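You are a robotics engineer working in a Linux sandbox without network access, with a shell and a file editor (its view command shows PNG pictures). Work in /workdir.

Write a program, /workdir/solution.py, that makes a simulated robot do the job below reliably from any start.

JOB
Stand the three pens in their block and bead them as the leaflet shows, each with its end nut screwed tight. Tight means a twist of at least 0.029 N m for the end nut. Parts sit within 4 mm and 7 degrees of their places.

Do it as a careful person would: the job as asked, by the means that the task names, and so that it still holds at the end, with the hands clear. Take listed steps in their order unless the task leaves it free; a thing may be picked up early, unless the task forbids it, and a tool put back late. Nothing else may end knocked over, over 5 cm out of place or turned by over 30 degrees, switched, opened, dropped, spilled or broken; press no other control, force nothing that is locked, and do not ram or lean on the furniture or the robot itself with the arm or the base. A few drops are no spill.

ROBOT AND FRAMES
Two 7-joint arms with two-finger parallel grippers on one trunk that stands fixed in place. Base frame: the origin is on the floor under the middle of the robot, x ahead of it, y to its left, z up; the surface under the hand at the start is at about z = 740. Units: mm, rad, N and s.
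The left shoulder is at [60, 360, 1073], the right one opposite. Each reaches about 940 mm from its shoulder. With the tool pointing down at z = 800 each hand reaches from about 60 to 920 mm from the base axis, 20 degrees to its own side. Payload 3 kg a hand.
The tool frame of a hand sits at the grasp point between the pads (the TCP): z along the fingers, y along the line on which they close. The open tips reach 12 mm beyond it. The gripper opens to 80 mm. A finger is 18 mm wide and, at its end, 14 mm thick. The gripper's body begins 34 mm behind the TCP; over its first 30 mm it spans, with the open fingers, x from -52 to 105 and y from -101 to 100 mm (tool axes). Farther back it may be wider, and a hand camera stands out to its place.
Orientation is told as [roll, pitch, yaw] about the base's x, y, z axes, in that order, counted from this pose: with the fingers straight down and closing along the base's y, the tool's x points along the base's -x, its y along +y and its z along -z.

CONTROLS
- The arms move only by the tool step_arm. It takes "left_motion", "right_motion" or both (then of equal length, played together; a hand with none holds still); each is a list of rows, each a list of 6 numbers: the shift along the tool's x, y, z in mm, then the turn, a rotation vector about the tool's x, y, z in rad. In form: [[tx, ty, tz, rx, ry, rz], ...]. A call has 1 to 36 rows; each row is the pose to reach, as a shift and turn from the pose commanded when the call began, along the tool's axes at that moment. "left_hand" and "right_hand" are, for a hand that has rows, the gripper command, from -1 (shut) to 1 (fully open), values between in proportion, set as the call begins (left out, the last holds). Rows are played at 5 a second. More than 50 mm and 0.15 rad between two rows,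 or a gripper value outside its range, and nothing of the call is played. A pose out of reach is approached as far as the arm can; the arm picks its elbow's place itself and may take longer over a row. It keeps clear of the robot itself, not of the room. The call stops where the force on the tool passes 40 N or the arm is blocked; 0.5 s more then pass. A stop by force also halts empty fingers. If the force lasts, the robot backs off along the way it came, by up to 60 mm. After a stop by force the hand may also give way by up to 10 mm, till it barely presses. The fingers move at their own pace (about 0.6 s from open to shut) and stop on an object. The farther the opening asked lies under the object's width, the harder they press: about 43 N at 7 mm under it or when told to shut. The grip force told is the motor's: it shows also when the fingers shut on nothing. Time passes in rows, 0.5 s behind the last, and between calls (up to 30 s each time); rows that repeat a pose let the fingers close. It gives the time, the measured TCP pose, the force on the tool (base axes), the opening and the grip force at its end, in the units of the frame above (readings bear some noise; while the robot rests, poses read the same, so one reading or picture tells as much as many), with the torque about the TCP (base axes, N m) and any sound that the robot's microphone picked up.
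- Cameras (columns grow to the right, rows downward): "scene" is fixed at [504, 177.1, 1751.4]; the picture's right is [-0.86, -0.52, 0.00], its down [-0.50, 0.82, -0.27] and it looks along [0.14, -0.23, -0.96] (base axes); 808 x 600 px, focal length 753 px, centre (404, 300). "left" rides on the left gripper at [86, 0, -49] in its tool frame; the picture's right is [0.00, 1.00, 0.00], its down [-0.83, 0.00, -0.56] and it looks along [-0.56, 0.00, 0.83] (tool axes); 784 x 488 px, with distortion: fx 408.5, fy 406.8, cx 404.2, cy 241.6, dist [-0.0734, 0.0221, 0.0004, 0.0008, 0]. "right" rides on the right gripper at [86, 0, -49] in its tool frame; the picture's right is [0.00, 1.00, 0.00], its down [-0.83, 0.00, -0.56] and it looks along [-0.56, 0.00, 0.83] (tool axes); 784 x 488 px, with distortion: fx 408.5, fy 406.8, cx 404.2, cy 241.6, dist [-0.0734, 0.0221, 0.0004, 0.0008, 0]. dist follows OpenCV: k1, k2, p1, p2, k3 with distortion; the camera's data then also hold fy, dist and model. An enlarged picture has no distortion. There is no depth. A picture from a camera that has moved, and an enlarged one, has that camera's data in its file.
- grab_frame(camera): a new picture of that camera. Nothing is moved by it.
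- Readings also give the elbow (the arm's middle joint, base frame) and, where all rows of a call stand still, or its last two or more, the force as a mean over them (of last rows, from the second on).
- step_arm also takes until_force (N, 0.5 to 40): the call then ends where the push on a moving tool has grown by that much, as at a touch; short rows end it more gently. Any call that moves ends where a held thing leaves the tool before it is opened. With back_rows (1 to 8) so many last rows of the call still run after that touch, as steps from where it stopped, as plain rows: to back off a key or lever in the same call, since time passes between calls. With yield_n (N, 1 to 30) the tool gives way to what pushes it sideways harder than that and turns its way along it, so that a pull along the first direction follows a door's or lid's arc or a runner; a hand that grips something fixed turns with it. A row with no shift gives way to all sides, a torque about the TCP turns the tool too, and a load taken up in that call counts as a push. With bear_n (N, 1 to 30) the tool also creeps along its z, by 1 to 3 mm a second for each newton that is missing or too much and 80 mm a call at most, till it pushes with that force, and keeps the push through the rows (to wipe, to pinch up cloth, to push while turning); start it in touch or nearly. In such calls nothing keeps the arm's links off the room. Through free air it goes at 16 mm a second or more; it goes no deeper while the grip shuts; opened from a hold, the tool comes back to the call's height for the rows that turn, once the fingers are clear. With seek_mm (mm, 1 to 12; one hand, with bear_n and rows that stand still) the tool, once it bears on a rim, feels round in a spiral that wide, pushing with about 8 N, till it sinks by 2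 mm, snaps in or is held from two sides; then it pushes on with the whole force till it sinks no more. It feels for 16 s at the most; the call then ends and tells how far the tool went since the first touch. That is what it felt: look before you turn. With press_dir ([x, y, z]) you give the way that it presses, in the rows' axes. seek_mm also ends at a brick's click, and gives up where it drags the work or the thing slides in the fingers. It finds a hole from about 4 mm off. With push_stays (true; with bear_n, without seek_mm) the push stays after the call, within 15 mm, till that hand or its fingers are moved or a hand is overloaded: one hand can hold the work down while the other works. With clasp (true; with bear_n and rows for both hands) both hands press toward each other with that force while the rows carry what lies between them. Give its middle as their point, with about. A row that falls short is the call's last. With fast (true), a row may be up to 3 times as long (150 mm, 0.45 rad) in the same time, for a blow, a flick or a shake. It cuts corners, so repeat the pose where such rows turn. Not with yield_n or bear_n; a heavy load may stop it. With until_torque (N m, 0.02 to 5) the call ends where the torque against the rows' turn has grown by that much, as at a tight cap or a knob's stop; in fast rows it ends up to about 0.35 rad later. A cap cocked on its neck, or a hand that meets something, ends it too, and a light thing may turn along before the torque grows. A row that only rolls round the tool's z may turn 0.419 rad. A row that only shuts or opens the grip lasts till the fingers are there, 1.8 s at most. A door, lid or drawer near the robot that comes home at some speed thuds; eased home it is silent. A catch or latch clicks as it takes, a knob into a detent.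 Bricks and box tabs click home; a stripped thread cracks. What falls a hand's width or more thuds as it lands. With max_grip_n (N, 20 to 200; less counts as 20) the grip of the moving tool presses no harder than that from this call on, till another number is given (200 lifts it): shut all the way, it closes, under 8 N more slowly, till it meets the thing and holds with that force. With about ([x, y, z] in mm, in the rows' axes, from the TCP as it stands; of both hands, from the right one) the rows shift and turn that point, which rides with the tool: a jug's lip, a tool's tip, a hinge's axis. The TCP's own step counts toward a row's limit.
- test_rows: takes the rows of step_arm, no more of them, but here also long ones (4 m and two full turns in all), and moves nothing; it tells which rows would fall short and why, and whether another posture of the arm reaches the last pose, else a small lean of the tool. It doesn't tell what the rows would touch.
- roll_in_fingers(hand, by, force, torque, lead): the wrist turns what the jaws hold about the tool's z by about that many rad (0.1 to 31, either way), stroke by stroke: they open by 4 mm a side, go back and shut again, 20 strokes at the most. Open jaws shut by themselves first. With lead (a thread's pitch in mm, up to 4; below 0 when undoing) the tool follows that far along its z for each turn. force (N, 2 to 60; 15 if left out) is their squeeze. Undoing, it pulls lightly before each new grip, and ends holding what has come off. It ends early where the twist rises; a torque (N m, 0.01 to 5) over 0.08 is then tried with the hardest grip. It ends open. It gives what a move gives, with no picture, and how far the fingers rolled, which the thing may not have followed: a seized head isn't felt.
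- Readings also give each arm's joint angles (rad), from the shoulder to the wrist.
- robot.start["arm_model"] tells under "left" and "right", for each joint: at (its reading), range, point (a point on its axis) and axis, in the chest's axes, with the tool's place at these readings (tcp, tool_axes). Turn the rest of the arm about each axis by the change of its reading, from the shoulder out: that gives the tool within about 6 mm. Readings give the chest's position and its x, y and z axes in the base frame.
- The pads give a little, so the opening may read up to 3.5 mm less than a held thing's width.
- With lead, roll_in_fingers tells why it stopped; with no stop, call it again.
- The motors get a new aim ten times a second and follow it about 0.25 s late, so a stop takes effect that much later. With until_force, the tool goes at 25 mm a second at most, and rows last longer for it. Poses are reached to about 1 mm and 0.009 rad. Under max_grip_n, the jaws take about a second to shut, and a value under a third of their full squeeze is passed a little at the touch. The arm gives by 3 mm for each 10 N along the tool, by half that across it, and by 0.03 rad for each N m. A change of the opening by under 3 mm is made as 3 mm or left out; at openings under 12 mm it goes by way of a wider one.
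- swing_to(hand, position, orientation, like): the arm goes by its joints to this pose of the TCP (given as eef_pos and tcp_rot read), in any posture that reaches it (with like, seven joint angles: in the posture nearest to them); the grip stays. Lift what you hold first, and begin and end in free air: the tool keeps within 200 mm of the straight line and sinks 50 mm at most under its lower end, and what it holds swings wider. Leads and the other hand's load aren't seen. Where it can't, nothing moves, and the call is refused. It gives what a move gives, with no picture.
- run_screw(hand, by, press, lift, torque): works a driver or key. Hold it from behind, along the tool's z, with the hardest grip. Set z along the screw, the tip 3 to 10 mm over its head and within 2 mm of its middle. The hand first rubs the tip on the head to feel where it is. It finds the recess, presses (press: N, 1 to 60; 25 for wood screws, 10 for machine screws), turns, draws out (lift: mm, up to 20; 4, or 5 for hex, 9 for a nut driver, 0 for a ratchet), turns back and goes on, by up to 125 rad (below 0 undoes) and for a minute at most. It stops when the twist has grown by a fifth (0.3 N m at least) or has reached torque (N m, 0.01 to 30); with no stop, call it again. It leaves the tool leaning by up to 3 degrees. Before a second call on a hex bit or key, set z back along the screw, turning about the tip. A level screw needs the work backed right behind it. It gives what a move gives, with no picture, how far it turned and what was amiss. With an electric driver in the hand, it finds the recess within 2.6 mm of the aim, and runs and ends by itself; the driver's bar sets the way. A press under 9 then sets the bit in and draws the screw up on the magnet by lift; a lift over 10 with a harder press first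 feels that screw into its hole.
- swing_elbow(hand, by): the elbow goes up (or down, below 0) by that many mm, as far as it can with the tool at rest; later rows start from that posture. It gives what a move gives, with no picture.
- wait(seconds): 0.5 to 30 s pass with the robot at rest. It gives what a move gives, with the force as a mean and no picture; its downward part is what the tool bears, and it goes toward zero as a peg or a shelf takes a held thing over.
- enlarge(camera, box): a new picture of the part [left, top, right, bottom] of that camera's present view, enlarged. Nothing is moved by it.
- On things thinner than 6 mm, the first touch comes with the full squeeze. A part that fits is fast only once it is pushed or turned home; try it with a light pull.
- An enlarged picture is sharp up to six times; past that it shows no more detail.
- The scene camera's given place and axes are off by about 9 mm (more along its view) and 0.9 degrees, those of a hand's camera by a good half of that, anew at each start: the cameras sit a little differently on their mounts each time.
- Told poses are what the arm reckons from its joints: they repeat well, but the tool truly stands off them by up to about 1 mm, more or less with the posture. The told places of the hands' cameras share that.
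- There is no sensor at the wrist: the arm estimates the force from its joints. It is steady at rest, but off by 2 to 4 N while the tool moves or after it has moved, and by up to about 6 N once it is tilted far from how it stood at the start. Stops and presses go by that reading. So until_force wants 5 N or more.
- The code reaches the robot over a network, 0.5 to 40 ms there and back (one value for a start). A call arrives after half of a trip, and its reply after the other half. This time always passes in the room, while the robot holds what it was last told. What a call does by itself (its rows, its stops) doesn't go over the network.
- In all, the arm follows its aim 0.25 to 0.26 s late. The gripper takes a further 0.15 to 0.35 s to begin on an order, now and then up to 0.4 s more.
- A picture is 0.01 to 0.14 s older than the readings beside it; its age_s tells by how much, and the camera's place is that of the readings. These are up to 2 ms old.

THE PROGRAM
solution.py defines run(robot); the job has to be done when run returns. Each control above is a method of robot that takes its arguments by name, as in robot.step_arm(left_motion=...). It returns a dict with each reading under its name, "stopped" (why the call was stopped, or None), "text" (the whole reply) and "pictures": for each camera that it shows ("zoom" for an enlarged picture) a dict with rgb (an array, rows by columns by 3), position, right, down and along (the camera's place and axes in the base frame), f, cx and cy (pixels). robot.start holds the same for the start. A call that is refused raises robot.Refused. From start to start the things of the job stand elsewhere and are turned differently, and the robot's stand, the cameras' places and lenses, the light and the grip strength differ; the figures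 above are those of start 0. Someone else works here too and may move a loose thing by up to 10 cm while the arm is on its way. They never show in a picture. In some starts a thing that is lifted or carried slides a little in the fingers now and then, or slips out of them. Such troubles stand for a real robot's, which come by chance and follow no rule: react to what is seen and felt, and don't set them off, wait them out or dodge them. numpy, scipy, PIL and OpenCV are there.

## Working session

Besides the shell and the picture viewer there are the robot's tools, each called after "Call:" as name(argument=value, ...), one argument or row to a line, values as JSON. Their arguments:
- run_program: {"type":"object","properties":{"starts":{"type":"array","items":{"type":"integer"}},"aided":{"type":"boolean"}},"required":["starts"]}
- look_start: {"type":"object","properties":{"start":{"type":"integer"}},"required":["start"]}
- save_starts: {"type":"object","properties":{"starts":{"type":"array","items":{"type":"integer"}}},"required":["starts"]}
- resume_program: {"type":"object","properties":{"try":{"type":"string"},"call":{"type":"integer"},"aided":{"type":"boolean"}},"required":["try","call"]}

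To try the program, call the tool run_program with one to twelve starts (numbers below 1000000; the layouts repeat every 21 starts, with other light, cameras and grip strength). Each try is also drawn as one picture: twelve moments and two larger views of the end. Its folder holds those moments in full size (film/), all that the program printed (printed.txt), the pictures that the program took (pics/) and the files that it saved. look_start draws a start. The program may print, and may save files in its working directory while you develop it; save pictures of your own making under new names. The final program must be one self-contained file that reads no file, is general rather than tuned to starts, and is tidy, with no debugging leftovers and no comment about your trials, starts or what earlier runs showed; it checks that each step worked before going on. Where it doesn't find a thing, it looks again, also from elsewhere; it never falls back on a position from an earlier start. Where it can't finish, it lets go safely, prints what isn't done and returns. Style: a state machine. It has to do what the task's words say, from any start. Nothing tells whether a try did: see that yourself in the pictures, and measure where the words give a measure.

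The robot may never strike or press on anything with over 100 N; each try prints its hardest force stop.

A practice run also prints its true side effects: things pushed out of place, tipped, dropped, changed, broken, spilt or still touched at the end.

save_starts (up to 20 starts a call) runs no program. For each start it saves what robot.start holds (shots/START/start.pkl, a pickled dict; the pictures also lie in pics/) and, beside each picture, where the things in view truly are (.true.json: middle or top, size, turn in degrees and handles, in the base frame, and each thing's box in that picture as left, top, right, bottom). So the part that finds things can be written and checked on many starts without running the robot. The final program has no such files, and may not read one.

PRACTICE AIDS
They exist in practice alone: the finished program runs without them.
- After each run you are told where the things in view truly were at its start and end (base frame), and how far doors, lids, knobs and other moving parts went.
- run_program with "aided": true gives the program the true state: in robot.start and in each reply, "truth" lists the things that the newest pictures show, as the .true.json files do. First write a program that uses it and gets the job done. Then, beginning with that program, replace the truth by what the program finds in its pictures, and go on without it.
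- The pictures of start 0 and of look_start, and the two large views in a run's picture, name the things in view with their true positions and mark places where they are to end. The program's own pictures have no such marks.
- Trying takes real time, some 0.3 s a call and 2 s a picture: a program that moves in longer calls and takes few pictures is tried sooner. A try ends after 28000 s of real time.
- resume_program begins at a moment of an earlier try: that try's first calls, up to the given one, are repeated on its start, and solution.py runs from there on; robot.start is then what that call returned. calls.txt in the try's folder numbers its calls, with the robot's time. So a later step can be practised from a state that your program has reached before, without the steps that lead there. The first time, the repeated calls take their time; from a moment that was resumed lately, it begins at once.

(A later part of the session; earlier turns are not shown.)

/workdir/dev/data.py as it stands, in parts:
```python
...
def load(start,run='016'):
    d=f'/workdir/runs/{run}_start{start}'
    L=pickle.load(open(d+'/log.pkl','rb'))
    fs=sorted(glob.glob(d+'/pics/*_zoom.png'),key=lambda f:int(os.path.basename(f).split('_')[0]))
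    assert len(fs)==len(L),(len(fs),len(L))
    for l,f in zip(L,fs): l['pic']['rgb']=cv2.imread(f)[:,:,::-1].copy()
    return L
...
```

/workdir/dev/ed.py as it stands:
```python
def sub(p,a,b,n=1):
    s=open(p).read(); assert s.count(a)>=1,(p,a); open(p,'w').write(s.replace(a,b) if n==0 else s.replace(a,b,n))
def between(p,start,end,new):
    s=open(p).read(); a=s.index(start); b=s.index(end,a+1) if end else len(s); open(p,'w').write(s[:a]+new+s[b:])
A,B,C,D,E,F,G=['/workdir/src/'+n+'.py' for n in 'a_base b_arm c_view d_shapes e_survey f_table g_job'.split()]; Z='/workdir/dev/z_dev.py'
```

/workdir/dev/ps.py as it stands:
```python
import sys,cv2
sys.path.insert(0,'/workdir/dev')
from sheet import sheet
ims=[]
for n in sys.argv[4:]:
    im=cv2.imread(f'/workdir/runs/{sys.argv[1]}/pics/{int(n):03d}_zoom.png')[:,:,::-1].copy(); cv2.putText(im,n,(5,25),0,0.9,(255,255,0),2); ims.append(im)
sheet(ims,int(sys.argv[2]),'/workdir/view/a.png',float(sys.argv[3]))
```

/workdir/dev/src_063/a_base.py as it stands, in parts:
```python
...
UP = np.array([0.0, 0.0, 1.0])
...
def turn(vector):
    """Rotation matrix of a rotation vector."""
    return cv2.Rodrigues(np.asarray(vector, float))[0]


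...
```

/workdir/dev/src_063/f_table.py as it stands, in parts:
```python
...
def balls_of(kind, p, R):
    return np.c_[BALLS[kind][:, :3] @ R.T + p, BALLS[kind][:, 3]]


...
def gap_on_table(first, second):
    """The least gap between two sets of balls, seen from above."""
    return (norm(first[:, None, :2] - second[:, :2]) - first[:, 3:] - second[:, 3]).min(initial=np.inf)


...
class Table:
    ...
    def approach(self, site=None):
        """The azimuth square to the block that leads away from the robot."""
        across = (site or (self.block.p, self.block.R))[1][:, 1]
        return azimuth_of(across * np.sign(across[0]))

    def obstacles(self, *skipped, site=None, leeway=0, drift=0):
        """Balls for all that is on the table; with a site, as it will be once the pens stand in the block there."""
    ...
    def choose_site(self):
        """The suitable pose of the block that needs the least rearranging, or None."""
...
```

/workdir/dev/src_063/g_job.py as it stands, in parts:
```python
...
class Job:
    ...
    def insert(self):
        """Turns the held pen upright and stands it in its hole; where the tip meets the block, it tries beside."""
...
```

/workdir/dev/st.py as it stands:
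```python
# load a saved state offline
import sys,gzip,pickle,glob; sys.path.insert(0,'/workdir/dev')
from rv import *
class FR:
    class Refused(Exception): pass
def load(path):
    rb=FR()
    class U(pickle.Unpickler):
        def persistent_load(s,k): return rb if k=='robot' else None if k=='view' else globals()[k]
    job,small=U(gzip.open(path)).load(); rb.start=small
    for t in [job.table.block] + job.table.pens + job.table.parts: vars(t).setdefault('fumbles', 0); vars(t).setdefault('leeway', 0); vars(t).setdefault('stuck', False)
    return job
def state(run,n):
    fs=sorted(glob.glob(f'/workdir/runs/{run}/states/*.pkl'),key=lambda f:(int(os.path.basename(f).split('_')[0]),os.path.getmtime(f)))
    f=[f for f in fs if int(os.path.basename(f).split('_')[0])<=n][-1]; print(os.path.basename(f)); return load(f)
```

View /workdir/runs/063_start176/film.png

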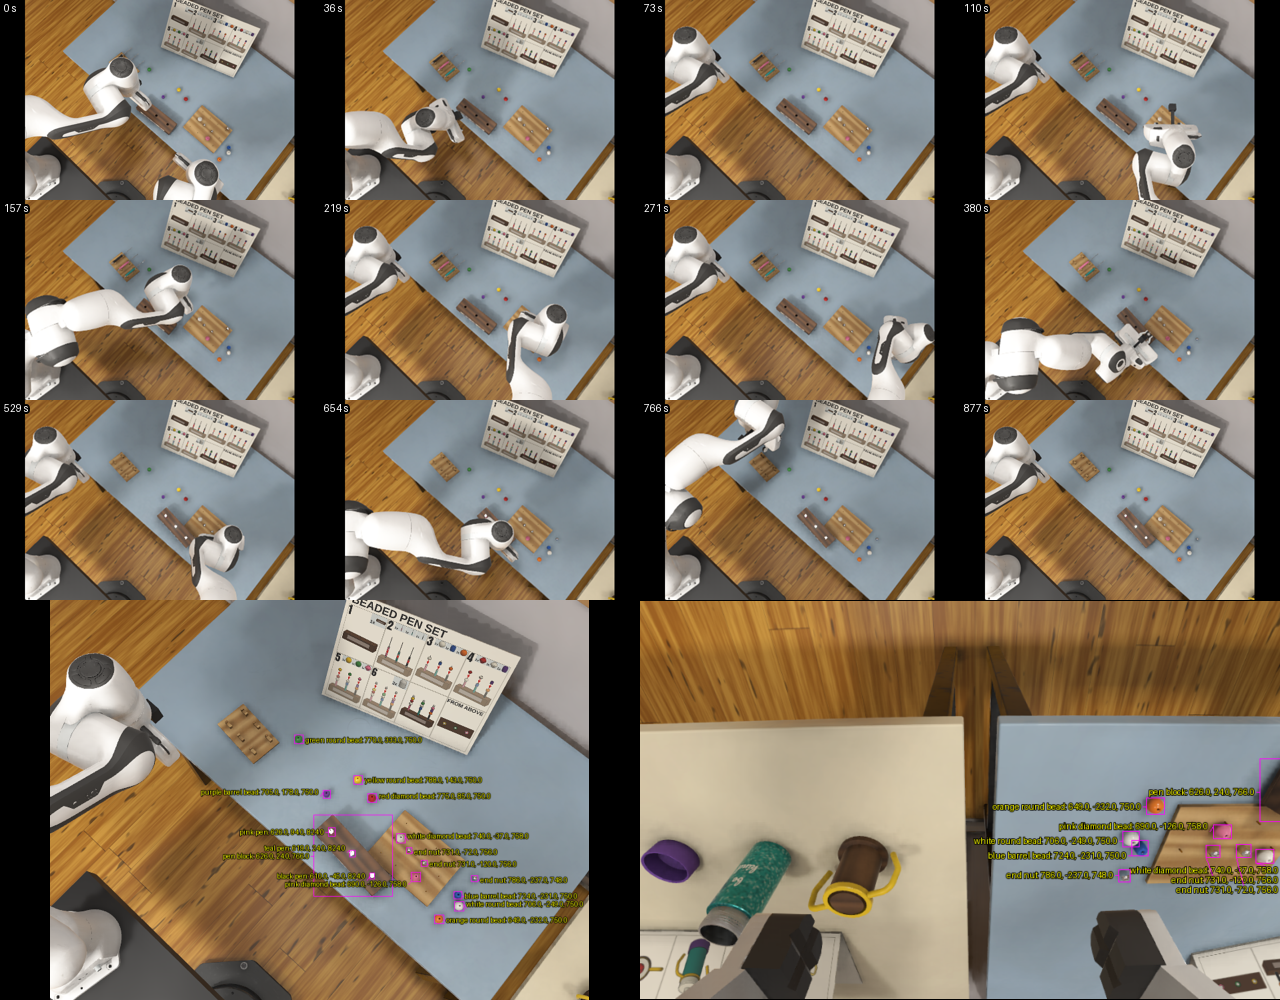

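```bash
cd /workdir; sed -n '256,470p' src/f_table.py; python3 dev/ps.py 063_start176 2 0.8 286 303 305 373
```

```text
    def seat(self, pen, site=None):
        """Where a pen's tip stands in the block."""
        p, R = site or (self.block.p, self.block.R)
        return p + pen.slot * HOLE_PITCH * R[:, 0] + PEN_SEAT * UP

    def approach(self, site=None):
        """The azimuth square to the block that leads away from the robot."""
        across = (site or (self.block.p, self.block.R))[1][:, 1]
        return azimuth_of(across * np.sign(across[0]))

    def obstacles(self, *skipped, site=None, leeway=0, drift=0):
        """Balls for all that is on the table; with a site, as it will be once the pens stand in the block there."""
        things = self.loose([self.board, self.cradle] + self.parts + self.pens + [self.block] * (site is None))
        balls = [self.leaflet] + [thing.balls() - [0, 0, 0, leeway * (thing is not self.block)]
                                  for thing in things if thing not in skipped]
        stand = [balls_of("block", *site)] if site and self.block not in skipped else []
        stand += [balls_of("beaded pen", self.seat(pen, site), np.eye(3)) for pen in self.pens
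                  if (site or pen.placed) and pen not in skipped]
        return np.vstack(balls + [piece + [0, 0, 0, drift] for piece in stand])

    def floor_under(self, point):
        """The height of what a thing rests on: the table, the board or the cradle."""
        for tray, size in ((self.board, BOARD_SIZE), (self.cradle, CRADLE_SIZE)):
            if tray.covers(point, size + 2) and point[2] > TABLE + size[2] + 3:
                return TABLE + size[2]
        return TABLE

    def other(self, arm):
        return self.right if arm is self.left else self.left

    def arms_for(self, point):
        return (self.left, self.right) if point[1] > 0 else (self.right, self.left)

    def vantage(self, target, distance, tilts, azimuths=None):
        """An arm and a pose from which it sees a target, freely if that can be, with room to step to both sides."""
        balls = self.obstacles()
        for freely, arm in itertools.product((True, False), self.arms_for(target)):
            easiest = azimuth_of(target - arm.shoulder) + 180 + np.r_[0, -40, 40, -80, 80, -130, 130, 180]
            for azimuth, tilt in itertools.product(azimuths or easiest, tilts):
                R = tool(azimuth, tilt)
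                p = arm.aim(target, R, distance)
                if all((in_sight(target, side, R, balls) or not freely) and fits(arm, side, R, 80, balls, 12)
                       for side in (p - WIDE_BASE * R[:, 1], p + WIDE_BASE * R[:, 1])):
                    return arm, p, R
        raise OutOfSight(f"no arm can look at {np.round(target)}")

    def ways(self, thing):
        """Points, azimuths and tilts at which a thing can be gripped, each with a cost."""
        anchor, azimuth, tipped = thing.anchor, azimuth_of(thing.axis), np.degrees(np.arccos(min(thing.axis[2], 1)))
        if thing.kind == "block":
            return [(anchor, azimuth_of(thing.R[:, 0]) + turned, 0, 0) for turned in (0, 180)]
        if thing.kind == "pen":
            best = 0 if anchor[2] < self.floor_under(anchor) + 7.5 else -12     # square fingers get lower
            return [(anchor + shift * thing.axis, azimuth, 90 - tipped + tilt, abs(tilt - best) / 4 + abs(shift) / 2)
                    for shift in (0, -4, 4, -8, 8) for tilt in (-12, -6, 0, 5)]
        if thing.upright:
            return [(anchor, turned, tilt, abs(tilt) / 8)
                    for turned in range(0, 360, 15) for tilt in (0, 12, -12, 24, -24, 34)]
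        ways = [(anchor, azimuth + turned, tilt, 20 + abs(tilt) / 8 + 3 * (turned % 90 > 0) + (turned % 180 > 0))
                for turned in range(0, 360, 15) for tilt in (0, 12, -12, 24, -24)]
        leans = [(0, tipped), (180, -tipped)] + [(0, tipped - 180), (180, 180 - tipped)] * (thing.kind != "nut")
        for tilt, (turned, lean) in itertools.product(range(int(LEAST_TILT), int(MOST_TILT) + 1, 5), leans):
            left_over = abs(tilt + lean - np.clip(tilt + lean, LEAST_TILT, MOST_TILT))
            if left_over < 23:
                ways.append((anchor, azimuth + turned, tilt, left_over / 4 + (abs(tilt) + abs(tilt + lean)) / 60))
        return ways

    def spare_ways(self, thing):
        """Ways that serve only to put a thing elsewhere: the block by an end, a pen by any part of it and, with the
        finger tips, a bead or nut that is far away or close beside the block."""
        if thing.kind == "block":
            ends = [azimuth_of(thing.R[:, 0]) + turned for turned in (0, 180)]
            return [(thing.anchor - off * heading(azimuth), azimuth, tilt, off / 10 + tilt / 10) for azimuth in ends
                    for off, tilt in ((45, 0), (45, 16), (75, 0), (75, 16), (75, 32), (92, 32), (92, 45))]
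        if thing.kind == "pen":
            azimuth, slope = azimuth_of(thing.axis), np.degrees(np.arcsin(thing.axis[2]))
            points = [(thing.point(height), abs(height - 50) / 40) for height in (24, 34, 44, 54, 64, 76)]
            points += [(thing.point(height) + raised * UP, 2 + height / 100 + raised / 4)
                       for height in (96, 110, 124, 138) for raised in (0, 7)]
            return [(point, azimuth + 90 - 90 * way, way * slope + tilt, cost + abs(tilt) / 8)
                    for point, cost in points for way in (1, -1) for tilt in (0, -18, 18, 32)]
        ways = [(azimuth_of(thing.p - arm.shoulder) + turned, tilt, short, abs(turned) / 20)
                for arm in (self.left, self.right) for turned in range(-48, 49, 12)
                for tilt in (24, 34, 40, 45) for short in (0, 2.5, 4.5)]
        ways += [(self.approach() + side + turned, tilt, short, 1 + abs(turned) / 20) for side in (0, 90, 180, 270)
                 for turned in range(-20, 21, 5) for tilt in (LEAST_TILT, -16) for short in (0, 2.5, 4.5, 6.5)]
        return [(thing.p - np.sign(tilt) * short * heading(azimuth), azimuth, tilt, short + cost)
                for azimuth, tilt, short, cost in ways]

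    def grasps(self, thing, site=None, spare=False):
        """The grasps that are within reach and clear of all else, also on the way down, the best first."""
        around, found = self.obstacles(thing.real, site=site, leeway=thing.leeway, drift=DRIFT * bool(site)), []
        for anchor, azimuth, tilt, cost in self.spare_ways(thing) if spare else self.ways(thing):
            R, floor, (width, opening) = tool(azimuth, tilt), self.floor_under(anchor), thing.span_at(anchor)
            lift = max(floor + 1.5 + hand_depth(R) - anchor[2], 0)
            p = anchor + lift * (UP - np.tan(np.radians(tilt / 2)) * heading(azimuth))
            between = np.abs((around[:, :3] - p) @ R[:, 1]) + around[:, 3] < width / 2
            between &= norm(around[:, :3] - anchor) <= 25
            balls = around[(around[:, 2] + around[:, 3] > floor + 0.5) & ~between]
            gap = clearance(p, R, opening, balls)
            if gap > 0.5 and lift < 11:
                cost += 12 / min(gap, 12) + 6 * (not in_sight(anchor, p + HOVER * UP, R, balls))
                for rank, arm in enumerate(self.arms_for(anchor) if spare or thing.kind != "pen" else [self.left]):
                    twist = abs(wrapped(azimuth - azimuth_of(anchor - arm.shoulder) - 180))
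                    found.append((cost + rank / 2 + twist / 180, Grasp(arm, thing, p, R), balls))
        for _, grasp, balls in sorted(found, key=lambda item: item[0]):
            if (all(reachable(grasp.arm, grasp.p + z * UP, grasp.R, balls, spare and not z) for z in (0, 170))
                    and all(clearance(grasp.p + z * UP, grasp.R, grasp.opening, balls) > 0 for z in range(5, 100, 5))):
                yield grasp

    def turning_poses(self, grasp):
        """Poses that turn a held pen upright, low over the most open place; none where there is no room."""
        arm, balls = grasp.arm, self.obstacles(grasp.thing)

        def openness(spot):
            rooms = self.inside[cell_of(spot)], room_at(spot, balls), REACH + 80 - norm((spot - arm.shoulder)[:2])
            return min(*rooms, 120) - norm(spot - arm.p) / 20

        for spot in sorted(cuboid(range(620, 821, 20), range(100, 521, 20), (TURN_Z,)), key=openness, reverse=True):
            azimuth = azimuth_of(spot - arm.shoulder) + 40          # askew, so that the wrist turns over smoothly
            poses = [(spot, tool(azimuth, grasp.upright_tilt - lean)) for lean in (90, 45, 0)]
            if all(fits(arm, p, R, 40, balls, 30) for p, R in poses):
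                return poses
        return []

    def under_hand(self, grasp, p, R):
        """The other parts that a grasping hand would meet in a pose."""
        others = [part for part in self.loose(self.parts) if part is not grasp.thing.real]
        return [part for part in others if clearance(p, R, grasp.opening, part.balls()) < 0.5]

    def blocking(self, part):
        """The parts that have to make way before a hand can get at a part."""
        twin = copy.copy(part)
        twin.leeway = 30
        grasp = next(itertools.chain(self.grasps(twin), self.grasps(twin, spare=True)), None)
        return self.under_hand(grasp, grasp.p, grasp.R) if grasp else []

    def behind_block(self, part):
        """Whether a part lies close behind the block while that has room to be drawn toward the robot."""
        block, away = self.block.balls(), heading(self.approach())
        return (gap_on_table(part.balls(), block) < DRAW and (part.p - self.block.p) @ away > 0
                and min(self.inside[cell_of(ball[:3] - DRAW * away)] for ball in block) > 5)

    def threading_azimuth(self, grasp, site=None):
        """An azimuth in which the held part can be taken over its pen's rod and down along it, or None."""
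        part = grasp.thing
        seat, balls = self.seat(part.pen, site), self.obstacles(part.pen, site=site)
        easiest = azimuth_of(seat - grasp.arm.shoulder) + 180
        for turned in sorted(range(-165, 181, 15), key=abs):
            p, R = grasp.pose(seat + part.release * UP, easiest + turned)
            above = grasp.viewing_pose(seat, easiest + turned)[0]
            stations = [p] + [above + side * NARROW_BASE * R[:, 1] for side in (-1, 1)]
            if all(fits(grasp.arm, station, R, 40, balls, 4) for station in stations):
                return easiest + turned
        return None

    def threading_grasp(self, part, site=None):
        """A grasp with which a part can go straight onto its pen, or None."""
        tried = set()
        for grasp in self.grasps(part, site) if part.upright else ():
            manner = (grasp.arm, round(grasp.upright_tilt))
            if manner not in tried and self.threading_azimuth(grasp, site) is not None:
                return grasp
            tried.add(manner)
        return None

    def handy(self, thing):
        """Whether a thing lies so that the next step with it can be done."""
        if thing.upright:
            return self.threading_grasp(thing, self.site) is not None
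        grasp = next(self.grasps(thing), None)
        return grasp is not None and grasp.righting_tilt is not None

    def setting_down(self, grasp, site=None):
        """The tool's pose that sets a held thing down on a free and handy spot, upright if that can be; or None."""
        thing, arm, balls = grasp.thing, grasp.arm, self.obstacles(grasp.thing)
        if thing.kind == "block":
            p, R = site or self.site
            poses = [grasp.pose(p, attitude(R @ grasp.axes.T)[0] + turned) for turned in (0, 180)]
            return next((pose for pose in poses if fits(arm, *pose, 80, balls, 1)), None)
        tilt = attitude(grasp.R)[1] if grasp.righting_tilt is None else grasp.righting_tilt
        standing = grasp.righting_tilt is not None and thing.kind != "pen"
        hull = np.vstack(SHAPES[thing.kind].solids) @ grasp.axes.T + grasp.offset
        taken = np.vstack([self.obstacles(thing, site=self.site), balls])
        spots = cuboid(range(585, 820, 20), range(-440, 460, 20), (TABLE + PEN_SEAT,))
        row = np.array([self.seat(pen, self.site) for pen in self.pens[::2]])
        behind = row - 90 * heading(self.approach(self.site))       # where the left hand will be
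        spots = spots[(distance_to_line(spots, *row) > 80) & (distance_to_line(spots, *behind) > 130)]
        spots = spots[norm(spots[:, :2] - arm.shoulder[:2]) < REACH]
        spots = spots[[self.inside[cell_of(spot)] > 42 and room_at(spot, taken) > 38 for spot in spots]]
        stride = 40 * np.clip(thing.moves - 2, 0, 4)                # farther each time that it has not helped
        spots = spots[np.argsort(np.abs(norm(spots - grasp.p) - stride) + 0.5 * np.abs(spots[:, 0] - 660))]
        while len(spots):
            for turned in sorted(range(-150, 181, 30), key=abs):
                R = tool(attitude(grasp.R)[0] + turned, tilt)
                p = at_height(spots[0], TABLE + max(hand_depth(R) + 1.0, 0.4 - (hull @ R[2]).min()))
                twin = thing.settled(p + R @ grasp.offset, R @ grasp.axes, standing)
                rooms = gap_on_table(twin.balls(), balls), min(self.inside[cell_of(ball)] for ball in twin.balls()) - 10
                if min(rooms) > 20 and fits(arm, p, R, grasp.opening, balls, 5):
                    if self.handy(twin):
                        return p, R
                    if standing:
                        break
            spots = spots[norm(spots - spots[0]) > 50]
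        return None

    def moving_grasp(self, thing, site=None):
        """A grasp with which a thing can be put in a better place, or None."""
        tried, spare = set(), () if thing is self.block else self.grasps(thing, spare=True)
        for grasp in itertools.chain(self.grasps(thing), spare):
            manner = (grasp.righting_tilt is not None, grasp.arm, attitude(grasp.R)[1].round())
            if not manner[0] and thing.moves and any(righting for righting, _, _ in tried):
                continue
            if (manner not in tried or thing.kind == "block") and self.setting_down(grasp, site) is not None:
                return grasp
```

```bash
cd /workdir; sed -n '470,560p' src/f_table.py; grep -n "^def gap_on_table" -A8 src/f_table.py;  grep -n "^def balls_of" -A26 src/f_table.py; grep -n "^BALLS\|^def ball" -A14 src/f_table.py | head -40
```

```text
                return grasp
            tried.add(manner)
        return None

    def dragging(self, grasp):
        """A shift that slides the block, held by an end, past as few parts as may be to where it can be lifted."""
        block, twin, fixed = self.block, copy.copy(self.block), self.obstacles(self.block, *self.parts)
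        found = []
        for length, azimuth in itertools.product(range(25, 151, 25), range(105, 256, 15)):
            shift = length * heading(azimuth)
            swept = np.vstack([balls_of("block", block.p + share * shift, block.R)[::2] for share in (0.3, 0.6, 1)])
            if gap_on_table(swept, fixed) > 2 and min(self.inside[cell_of(ball)] for ball in swept[::7]) > 12:
                pushed = sum(gap_on_table(swept, part.balls()) < 2 for part in self.loose(self.parts))
                found.append((length + 100 * pushed, shift))
        for _, shift in sorted(found, key=lambda item: item[0]):
            twin.p = block.p + shift - 12 * unit(shift)             # with some reach to spare
            if any(self.grasps(twin)) and fits(grasp.arm, grasp.p + shift, grasp.R, 80, fixed, 2):
                return shift
        return None

    def pegs_by(self, part):
        """The board's pegs at the height of their tops, the nearest to a part first."""
        pegs = self.board.p + PEGS @ self.board.R.T + PEG_TOP * UP
        return pegs[np.argsort(norm((pegs - part.p)[:, :2]))]

    def wedged(self, part):
        """Whether a part is a bead that is stuck on a peg beside its hole."""
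        return part.kind != "nut" and 2.5 < norm((self.pegs_by(part)[0] - part.p)[:2]) < 7.5

    def prising(self, bead):
        """An arm, a pose and a span with one finger at a wedged bead, over its peg, and the other behind the next."""
        own, *others = self.pegs_by(bead)
        brace = max((peg for peg in others if norm(peg - own) < 60), key=lambda peg: (peg - own) @ (bead.p - own))
        along = unit(at_height(brace - bead.p, 0))
        near, far = at_height(bead.p, own[2]) - WIDTH[bead.kind] / 2 * along, brace + 1.5 * along
        for arm, turned in itertools.product(self.arms_for(bead.p), (-90, 90)):
            R = turn(PRISING_ROLL * np.cross(UP, along)) @ tool(azimuth_of(along) + turned)
            p = (near + far) / 2 - 12 * R[:, 2]
            if fits(arm, p, R, norm(far - near) + 9, self.obstacles(bead, self.board), 0):
                return arm, p, R, norm(far - near)
        raise Setback(f"there is no way to free the {bead}")

    def from_the_right(self):
        """The pens in the order of their holes, from the robot's right."""
        return sorted(self.pens, key=lambda pen: self.seat(pen)[1])

    def next_to_tighten(self):
        return next(pen for pen in self.from_the_right() if not pen.tight)

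    def holding_pose(self, pen, site=None):
        """The left tool's pose for holding a standing pen by its barrel."""
        azimuth = self.approach(site)
        return self.seat(pen, site) + HOLD_HEIGHT * UP - 4 * heading(azimuth), tool(azimuth, 88)

    def suits(self, site, margin):
        """Whether all of the work can be done with the block at a site."""
        block = balls_of("block", *site)
        fixed = self.obstacles(self.block, *self.parts)
        if min(self.inside[cell_of(ball)] for ball in block[::7]) < 12 + margin or not -12 < self.approach(site) < 24:
            return False
        if gap_on_table(block[::3], fixed[::2]) < 6 + margin:
            return False
        for pen in self.pens:
            p, R = self.holding_pose(pen, site)
            top = self.seat(pen, site) + 160 * UP
            if top[1] > LEFTMOST - margin:
                return False
            beyond = top + (20 + margin) * heading(azimuth_of(top - self.right.shoulder))
            if not (all(fits(self.left, p - back * R[:, 2], R, 40, fixed, margin) for back in (0, STANDBY))
                    and fits(self.right, beyond, LEVEL, 40, fixed, 45)):
                return False
        if site[0] is not self.block.p and not self.moving_grasp(self.block, site):
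            return False
        return all(any(self.grasps(pen, site)) or not any(self.grasps(pen)) for pen in self.loose(self.pens))

    def choose_site(self):
        """The suitable pose of the block that needs the least rearranging, or None."""
        block, parts = self.block, np.array([at_height(part.p, TABLE) for part in self.loose(self.parts)])
        sites = [((block.p, block.R), 0.0, 2)]
        for x, y, azimuth in itertools.product(range(600, 740, 12), range(-190, 130, 12), (-8, 0, 8, 16, 22)):
            along = azimuth_of(block.R[:, 0]) + wrapped(2 * (azimuth + 90 - azimuth_of(block.R[:, 0]))) / 2
            sites.append(((np.array([x, y, TABLE]), turn(UP * np.radians(along))),
                          3 + abs(x - 650) / 35 + abs(y - 30) / 150 + abs(azimuth - 8) / 30, 10))

        def effort(item):
            (p, R), cost, _ = item
            near = distance_to_line(parts, p - HOLE_PITCH * R[:, 0], p + HOLE_PITCH * R[:, 0])
            return cost + np.clip((90 - near) / 30, 0, 1).sum()

        return next((site for site, _, margin in sorted(sites, key=effort) if self.suits(site, margin)), None)
112:def gap_on_table(first, second):
113-    """The least gap between two sets of balls, seen from above."""
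114-    return (norm(first[:, None, :2] - second[:, :2]) - first[:, 3:] - second[:, 3]).min(initial=np.inf)
115-
116-
117-def room_at(spot, balls):
118-    return gap_on_table(np.r_[spot, 0][None], balls)
119-
120-
47:def balls_of(kind, p, R):
48-    return np.c_[BALLS[kind][:, :3] @ R.T + p, BALLS[kind][:, 3]]
49-
50-
51-def hand_boxes(opening):
52-    """Low and high corners, in the tool frame, of the finger tips, the fingers, the hand's body and its camera."""
53-    tips, fingers = opening / 2 + 15, opening / 2 + 26
54-    return np.array([[[-9, -tips, -6], [9, tips, 12]], [[-11, -fingers, -34], [11, fingers, -6]],
55-                     [[-52, -101, -100], [55, 101, -34]], [[55, -45, -100], [105, 45, -34]]])
56-
57-
58-def hand_depth(R):
59-    """How far the hand's lowest point lies under the TCP."""
60-    return (hand_boxes(20) * -R[2]).max(axis=1).sum(axis=1).max()
61-
62-
63-def clearance(p, R, opening, balls):
64-    """The least gap between the hand and any of the balls."""
65-    boxes, near = hand_boxes(opening), balls[norm(balls[:, :3] - p) < 220]
66-    beyond = np.abs(((near[:, :3] - p) @ R)[:, None] - boxes.mean(axis=1)) - np.ptp(boxes, axis=1) / 2
67-    return (norm(np.maximum(beyond, 0)) + np.minimum(beyond.max(axis=-1), 0) - near[:, 3:]).min(initial=50.0)
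68-
69-
70-def reachable(arm, p, R, balls, stretched=False):
71-    """Whether the arm has an easy posture for a pose, with its links clear of the table and of the balls."""
72-    posture, strain = arm.posture(p, R, stretched)
73-    if strain > 6 or posture[12] < TABLE + 70:
36:BALLS = {
37-    "block": sheet_of_balls(BLOCK_SIZE, 3),
38-    "board": np.vstack([sheet_of_balls(BOARD_SIZE, 3), cluster_of_balls(PEGS, np.outer((11, 15.5), UP), 2)]),
39-    "cradle": np.vstack([sheet_of_balls(CRADLE_SIZE, 3),
40-                         cluster_of_balls(SUPPORTS, cuboid((-9, -3, 3, 9), (-1.5, 1.5), (10, 17)), 3.5)]),
41-    "round": string_of_balls(0, 0, 11), "diamond": string_of_balls(0, 0, 11.3), "barrel": string_of_balls(-3, 3, 9),
42-    "nut": string_of_balls(-3, 2, 7), "pen": np.vstack([string_of_balls(4, 78, 5.5), string_of_balls(82, 147, 1.5)]),
43-    "beaded pen": np.vstack([string_of_balls(40, 80, 7), string_of_balls(90, 135, 14), string_of_balls(145, 148, 7)]),
44-}
45-
46-
47:def balls_of(kind, p, R):
48-    return np.c_[BALLS[kind][:, :3] @ R.T + p, BALLS[kind][:, 3]]
49-
50-
51-def hand_boxes(opening):
52-    """Low and high corners, in the tool frame, of the finger tips, the fingers, the hand's body and its camera."""
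53-    tips, fingers = opening / 2 + 15, opening / 2 + 26
54-    return np.array([[[-9, -tips, -6], [9, tips, 12]], [[-11, -fingers, -34], [11, fingers, -6]],
55-                     [[-52, -101, -100], [55, 101, -34]], [[55, -45, -100], [105, 45, -34]]])
56-
57-
58-def hand_depth(R):
59-    """How far the hand's lowest point lies under the TCP."""
60-    return (hand_boxes(20) * -R[2]).max(axis=1).sum(axis=1).max()
61-
```

View /workdir/view/a.png

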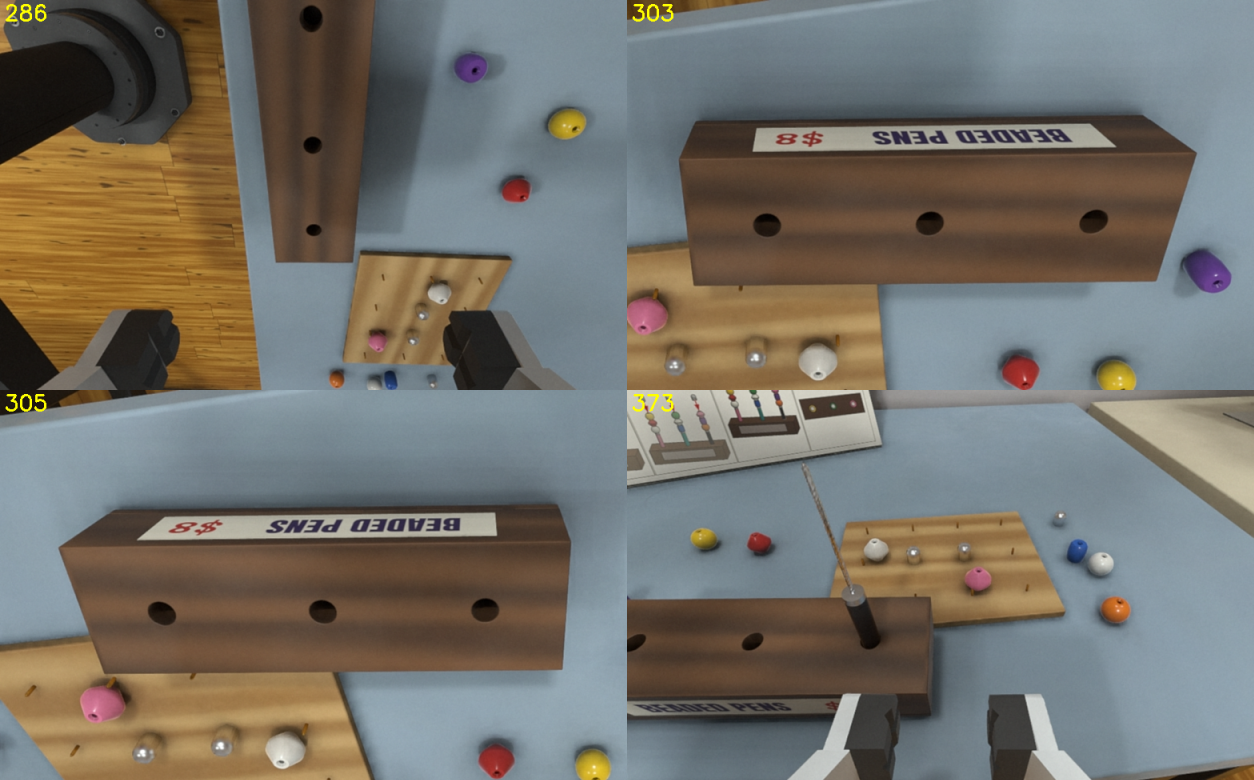

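```bash
cd /workdir; sed -n 1,35p src/f_table.py; cat > /tmp/g.py <<'E'
import sys
sys.path.insert(0,'/workdir/dev')
from rv import *
import json
for f in glob.glob('/workdir/shots/8/*.true.json')+glob.glob('/workdir/shots/8/pics/*scene.true.json'):
    T=json.load(open(f)); T=T if isinstance(T,list) else T.get('things',T)
    for t in T:
        if 'board' in t['name']: print(t['name'],t['centre'],t.get('turn'))
for bz in (90,-90):
  B=balls_of('board',np.array([730,-95,740.]),turn(UP*np.radians(bz)))
  for x in (612,624,636):
    for az in (-98,-90):
        b=balls_of('block',np.array([x,26,740.]),turn(UP*np.radians(az)))
        print(bz,x,az,len(b),len(B),gap_on_table(b,B).round(1),gap_on_table(b[::3],B[::2]).round(1),gap_on_table(b[::3],B[1::2]).round(1))
E
python3 /tmp/g.py; sed -n 249,266p runs/063_start176/calls.txt | tr '\n' ';'
```

```text
# ------------------------------------------------------------------------ the things and the room around them

PATTERN = {"pink": ("white round", "red diamond", "yellow round"),     # from left to right, seen from the label
           "teal": ("blue barrel", "white diamond", "green round"),
           "black": ("orange round", "purple barrel", "pink diamond")}
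WIDTH = {"round": 21.6, "diamond": 22.4, "barrel": 17.4, "nut": 13.0, "pen": 11.0, "rod": 2.0, "block": 64.0}
OPENING = {"round": 30.0, "diamond": 31.0, "barrel": 28.0, "nut": 23.0, "pen": 27.0, "rod": 13.0, "block": 80.0}
HALF_HEIGHT = {"round": 10.0, "diamond": 10.0, "barrel": 10.0, "nut": 8.0}
GRIP_HEIGHT = {"pen": 57.0, "block": 36.0}
LEAST_TILT, MOST_TILT = -25.0, 45.0                 # beyond these the hand's body meets the table before the fingers
HOLD_HEIGHT, STANDBY, THREAD_DEPTH, INSERT_DEPTH = 69.0, 75.0, 24.0, 30.0
WIDE_BASE, NARROW_BASE, HOVER, LIFT = 60.0, 45.0, 55.0, 30.0
REACH = 740.0                                       # from the shoulder, seen from above, for work at ease
TURN_Z = 870.0                                      # the TCP's height while a pen is turned upright
PRISING_ROLL = 0.187                                # lifts one finger over a peg while the other is down on the board
DRIFT, DRAW = 5.0, 25.0                             # how far the block may creep, and how far it is drawn off a part
LEFTMOST = 135.0                                    # for a pen beyond this y the arms get in each other's way


def sheet_of_balls(size, radius):
    """Rows of x, y, z and radius that cover the top of a slab."""
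    x, y = (np.linspace(radius - side / 2, side / 2 - radius, int(side / 8) + 1) for side in size[:2])
    return np.insert(cuboid(x, y, (size[2] - radius,)), 3, radius, axis=1)


def string_of_balls(start, end, radius):
    return np.insert(cuboid((0,), (0,), np.linspace(start, end, int((end - start) / 5) + 1)), 3, radius, axis=1)


def cluster_of_balls(places, offsets, radius):
    return np.insert((places[:, None] + offsets).reshape(-1, 3), 3, radius, axis=1)


90 612 -98 243 499 13.8 28.1 29.2
90 612 -90 243 499 10.4 24.8 24.8
90 624 -98 243 499 1.8 16.1 17.2
90 624 -90 243 499 -1.0 12.9 12.9
90 636 -98 243 499 -5.4 4.2 5.3
90 636 -90 243 499 -3.3 1.2 1.2
-90 612 -98 243 499 13.8 28.1 29.2
-90 612 -90 243 499 10.4 24.8 24.8
-90 624 -98 243 499 1.8 16.1 17.2
-90 624 -90 243 499 -1.0 12.9 12.9
-90 636 -98 243 499 -5.4 4.2 5.3
-90 636 -90 243 499 -3.3 1.2 1.2
249 308.8 s enlarge;250 310.2 s step_arm;251 311.9 s step_arm;252 312.9 s step_arm;253 313.8 s step_arm;254 315.6 s step_arm;255 316.9 s step_arm;256 317.6 s step_arm;257 319.2 s step_arm;258 320.9 s step_arm;259 322.7 s step_arm;260 324.0 s step_arm;261 325.6 s step_arm;262 326.7 s step_arm;263 329.6 s swing_to;264 330.8 s step_arm;265 330.8 s enlarge;266 332.1 s step_arm;
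```

```bash
cd /workdir; grep -n "\[::[0-9]\|\[::[0-9], " src/*.py | cut -c1-170; grep -c "does not go onto" runs/05[467]_*/dev_log.txt runs/060*/dev_log.txt | grep -v ":0"; cat > /tmp/site.py <<'E'
import sys
sys.path.insert(0,'/workdir/dev')
from st import *
from multiprocessing import Pool
import time
def one(d):
    f=sorted(glob.glob(d+'/states/*_choose.pkl'),key=lambda f:int(os.path.basename(f).split('_')[0]))[0]
    T=load(f).table; t=time.time(); s=T.choose_site(); n=int(d.split('start')[1])
    if s is None: return n%21,n,None
    return n%21,n,s[0][:2].round().tolist(),round(T.approach(s)),round(gap_on_table(balls_of('block',*s),T.obstacles(T.block,*T.parts))),round(time.time()-t,1)
if __name__=='__main__':
    ds=sorted(sum((glob.glob(f'/workdir/runs/{r}_*') for r in('054','056','057','060')),[]))
    for r in sorted(Pool(4).map(one,ds)): print(*r)
E
python3 /tmp/site.py > /tmp/site_old.txt; python3 - <<'E'
import sys
sys.path.insert(0,'dev')
from ed import *
sub(F,"if gap_on_table(block[::3], fixed[::2]) < 6 + margin:","if gap_on_table(block[::2], fixed) < 3 + margin:")
E
python3 /tmp/site.py > /tmp/site_new.txt; paste /tmp/site_old.txt /tmp/site_new.txt | awk '{ if ($3!=$10||$4!=$11||$5!=$12||$6<14) print }'
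```

```text
src/c_view.py:70:            floor = 6 * np.median((xx + yy)[::4, ::4]) + 0.5 / blur ** 2
src/f_table.py:441:        row = np.array([self.seat(pen, self.site) for pen in self.pens[::2]])
src/f_table.py:480:            swept = np.vstack([balls_of("block", block.p + share * shift, block.R)[::2] for share in (0.3, 0.6, 1)])
src/f_table.py:481:            if gap_on_table(swept, fixed) > 2 and min(self.inside[cell_of(ball)] for ball in swept[::7]) > 12:
src/f_table.py:528:        if min(self.inside[cell_of(ball)] for ball in block[::7]) < 12 + margin or not -12 < self.approach(site) < 24:
src/f_table.py:530:        if gap_on_table(block[::3], fixed[::2]) < 6 + margin:
src/g_job.py:303:        slope = np.dstack([GRID, TABLE + LEAFLET_SLOPE * behind, np.full_like(behind, 6)])[::3, ::6]
runs/054_start115/dev_log.txt:1
runs/054_start116/dev_log.txt:1
runs/056_start124/dev_log.txt:1
runs/056_start133/dev_log.txt:2
runs/057_start143/dev_log.txt:1
runs/057_start145/dev_log.txt:1
runs/057_start146/dev_log.txt:1
runs/060_start150/dev_log.txt:1
runs/060_start155/dev_log.txt:1
runs/060_start158/dev_log.txt:1
0 147 [660.0, 38.0] 8 19 0.9	0 147 [648.0, 50.0] 16 16 2.0
3 129 [612.0, -10.0] 8 2 0.6	3 129 [600.0, 26.0] 0 22 2.5
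3 150 [612.0, 2.0] 8 1 0.6	3 150 [600.0, -106.0] 0 22 2.1
7 112 [636.0, 38.0] -8 3 2.1	7 112 [624.0, 38.0] -8 15 8.8
7 133 [636.0, 38.0] -8 2 1.6	7 133 [624.0, 38.0] -8 14 6.3
7 154 [624.0, 26.0] -8 12 1.8	7 154 [600.0, 26.0] 0 23 5.3
8 113 [624.0, 26.0] -8 3 0.5	8 113 [612.0, 26.0] -8 15 1.9
8 134 [624.0, 26.0] -8 2 0.5	8 134 [612.0, 26.0] -8 14 1.5
8 155 [624.0, 26.0] -8 2 0.3	8 155 [612.0, 26.0] -8 14 0.9
9 114 [684.0, 50.0] 22 66 1.3	9 114 [660.0, -10.0] 8 14 2.7
9 135 [684.0, 50.0] 22 65 1.2	9 135 [660.0, -10.0] 8 13 2.1
9 156 [684.0, 50.0] 22 65 0.6	9 156 [660.0, -10.0] 8 13 1.5
10 115 [612.0, 50.0] 8 6 0.3	10 115 [600.0, 50.0] 0 31 0.5
10 136 [612.0, 50.0] 8 7 0.3	10 136 [612.0, 50.0] 0 20 0.6
10 157 [612.0, 50.0] 8 7 0.3	10 157 [612.0, 50.0] 0 19 0.6
13 118 [672.0, -106.0] 8 7 4.5	13 118 [672.0, -178.0] 0 14 8.5
13 139 [672.0, -106.0] 8 7 4.8	13 139 [672.0, -178.0] 0 14 8.6
15 120 [684.0, 38.0] 8 26 0.5	15 120 [684.0, 26.0] 8 14 0.5
15 141 [684.0, 38.0] 8 27 0.2	15 141 [684.0, 26.0] 8 15 0.4
18 123 [624.0, 50.0] -8 5 1.1	18 123 [612.0, 50.0] -8 17 3.0
18 144 [624.0, 50.0] -8 5 1.1	18 144 [612.0, 50.0] -8 17 3.5
```

```bash
cd /workdir; awk '{print $1,$2,$3,$4,$5,$6}' /tmp/site_old.txt | tr '\n' ';'; echo; grep -c None /tmp/site_old.txt /tmp/site_new.txt; cat dev/mc.py
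```

```text
0 126 [648.0, 50.0] 16 17;0 147 [660.0, 38.0] 8 19;1 127 [648.0, 26.0] 0 17;1 148 [648.0, 26.0] 0 18;2 128 [684.0, 38.0] 8 50;2 149 [684.0, 38.0] 8 50;3 129 [612.0, -10.0] 8 2;3 150 [612.0, 2.0] 8 1;4 130 [648.0, -46.0] 0 24;4 151 [648.0, -46.0] 0 24;5 131 [648.0, 50.0] 8 57;5 152 [648.0, 50.0] 8 58;6 132 [648.0, 26.0] 8 19;6 153 [648.0, 26.0] 8 19;7 112 [636.0, 38.0] -8 3;7 133 [636.0, 38.0] -8 2;7 154 [624.0, 26.0] -8 12;8 113 [624.0, 26.0] -8 3;8 134 [624.0, 26.0] -8 2;8 155 [624.0, 26.0] -8 2;9 114 [684.0, 50.0] 22 66;9 135 [684.0, 50.0] 22 65;9 156 [684.0, 50.0] 22 65;10 115 [612.0, 50.0] 8 6;10 136 [612.0, 50.0] 8 7;10 157 [612.0, 50.0] 8 7;11 116 [648.0, 26.0] 8 85;11 137 [648.0, 26.0] 8 85;11 158 [648.0, 26.0] 8 85;12 117 [684.0, 26.0] 8 17;12 138 [672.0, 50.0] 8 43;12 159 [684.0, 26.0] 8 16;13 118 [672.0, -106.0] 8 7;13 139 [672.0, -106.0] 8 7;14 119 [660.0, 50.0] 8 36;14 140 [660.0, 50.0] 8 35;15 120 [684.0, 38.0] 8 26;15 141 [684.0, 38.0] 8 27;16 121 [636.0, 50.0] -8 40;16 142 [636.0, 50.0] -8 40;17 122 [660.0, 50.0] 8 18;17 143 [660.0, 50.0] 8 19;18 123 [624.0, 50.0] -8 5;18 144 [624.0, 50.0] -8 5;19 124 [624.0, 26.0] 8 22;19 145 [624.0, 26.0] 8 22;20 125 [648.0, 50.0] 8 41;20 146 [648.0, 50.0] 8 44;
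/tmp/site_old.txt:0
/tmp/site_new.txt:0
# offline planner test from saved first-choose states, with noise and disturbances
import os; os.environ['OMP_NUM_THREADS']=os.environ['OPENBLAS_NUM_THREADS']='1'
import sys,time; sys.path.insert(0,'/workdir/dev')
from st import *
cv2.setNumThreads(1)
first={}
for d in sorted(glob.glob('/workdir/runs/0*_start*')):
    fs=sorted(glob.glob(d+'/states/*_choose.pkl'),key=lambda f:int(os.path.basename(f).split('_')[0]))
    if fs and len(fs)>3 and int(os.path.basename(fs[0]).split('_')[0])<260 and int(os.path.basename(d)[:3])>=25: first[int(d.split('start')[1])%21]=fs[0]
def disturb(T,th,rng):
    for _ in range(200):
        p=th.p+rng.uniform(30,100)*heading(rng.uniform(0,360)); p[2]+=0
        if T.inside[cell_of(p)]<15 or p[0]>920: continue
        if gap_on_table(np.r_[p,11][None],T.obstacles(th))>2:
            p[2]=TABLE+(HALF_HEIGHT[th.kind] if th.upright else WIDTH[th.kind]/2); th.p=p; th.R=turn(UP*rng.uniform(-1,1))@th.R; return
def disturb_block(T,rng):
    b=T.block
    for _ in range(400):
        p=b.p+rng.uniform(50,100)*heading(rng.uniform(0,360)); R=turn(UP*rng.uniform(-0.3,0.3))@b.R; balls=balls_of('block',p,R)
        if min(T.inside[cell_of(x)] for x in balls)<5 or gap_on_table(balls,T.obstacles(b))<3: continue
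        b.p,b.R=p,R; return 'BDIST %s/%.0f'%(p[:2].round(),azimuth_of(R[:,0]))
    return 'nodist'
def refresh(J,l):
    import re
    T=J.table; d=os.path.dirname(os.path.dirname(first[l])); r=Run(os.path.basename(d))
    n=next(int(m[1]) for x in open(d+'/dev_log.txt') if (m:=re.match(r'\[(\d+) \d+s\] find_fixtures',x)))
    J.overview=r.at(n,6)
    for v in J.overview: v.arm=J.left if v.arm.side=='left' else J.right
    keep=[(t,t.p,t.R) for t in (T.block,T.board,T.cradle)]; old=len(T.leaflet); J.find_fixtures()
    for t,p,R in keep: t.p,t.R=p,R
    dp=depth_in(T.free)
    return 'leaf %d>%d free %.0f'%(old,len(T.leaflet),min(dp[cell_of(t.anchor)] for t in T.parts+T.pens+[T.block]))
def sim(l,seed):
    rng=np.random.default_rng(seed*100+l); J=load(first[l]); T=J.table; out=[]; t0=time.time(); worst=0; out.append(refresh(J,l))
    for t in T.parts+T.pens+[T.block]: t.p=t.p+np.r_[rng.normal(0,0.4,2),0]*(seed>0)
    hit=rng.integers(0,14) if seed else -1
    if seed>=100: hit=-1; out.append(disturb_block(T,rng))
    try:
        for n in range(45):
            t1=time.time(); st=J.choose(); worst=max(worst,time.time()-t1)
            if st.__name__=='draw_block': T.block.p=T.block.p-DRAW*heading(T.approach()); out.append('DRAW'); continue
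            if st.__name__!='fetch': break
            if J.purpose==J.drag_block: T.block.p=T.block.p+T.dragging(J.grasp); T.block.moves+=1; out.append('DRAG>%s'%T.block.p[:2].round()); continue
            g=J.grasp; th=g.thing; az,tilt=attitude(g.R); pur=J.purpose.__name__
            if pur=='insert':
                g.arm.p=g.p; tp=T.turning_poses(g); out.append('T%s/%.0f'%(tp[0][0][:2].astype(int),min(T.inside[cell_of(tp[0][0])],gap_on_table(np.r_[tp[0][0],0][None],T.obstacles(th)))) if tp else 'NOTURN')
            if n>=hit>=0 and isinstance(th,Part): hit=-1; disturb(T,th,rng); out.append('DIST %s>%s'%(str(th)[:8],th.p[:2].round())); continue
            th.moves+=1
            if isinstance(th,Part) and seed: g.axes=turn([0,rng.normal(0,0.04),0])@g.axes
            if pur=='thread' and T.threading_azimuth(g) is None: pur='set_down'
            if pur=='set_down':
                pose=T.setting_down(g)
                if pose is None: out.append('NOROOM '+str(th)); continue
                p,R=pose; th.p,th.R=p+R@g.offset,R@g.axes; res=np.degrees(np.arccos(min(abs(th.axis[2]),1)))
                if th.kind=='block': th.p[2]=740; out.append('BLOCK>%s/%.0f'%(th.p[:2].round(),T.approach()))
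                else:
                    out.append('mv:%s.%s.%.0f'%(str(th)[:8].replace(' ','_'),g.arm.side[0],res))
                    tw=th.settled(th.p,th.R,res<26); th.p,th.R=tw.p,tw.R
                    if th.kind!='nut' and th.axis[2]<0: th.R=pointing(-th.axis)
            else:
                th.placed=True
                if th.kind=='pen': th.p,th.R=T.seat(th),np.eye(3)
        else: out.append('ENDLESS')
    except Setback as e: out.append('SETBACK '+str(e))
    bad=any(k in ' '.join(out) for k in('SETBACK','ENDLESS','NOROOM'))
    lee=max(t.leeway for t in T.parts+T.pens)
    print('BAD' if bad else 'ok ',l,seed,' '.join(out),'lee',lee,'%.0fs worst %.0fs'%(time.time()-t0,worst),flush=True)
if __name__=='__main__':
    seeds=[int(s) for s in sys.argv[1].split(',')]
    for seed in seeds:
        for l in (map(int,sys.argv[2:]) if sys.argv[2:] else sorted(first)): sim(l,seed)
```

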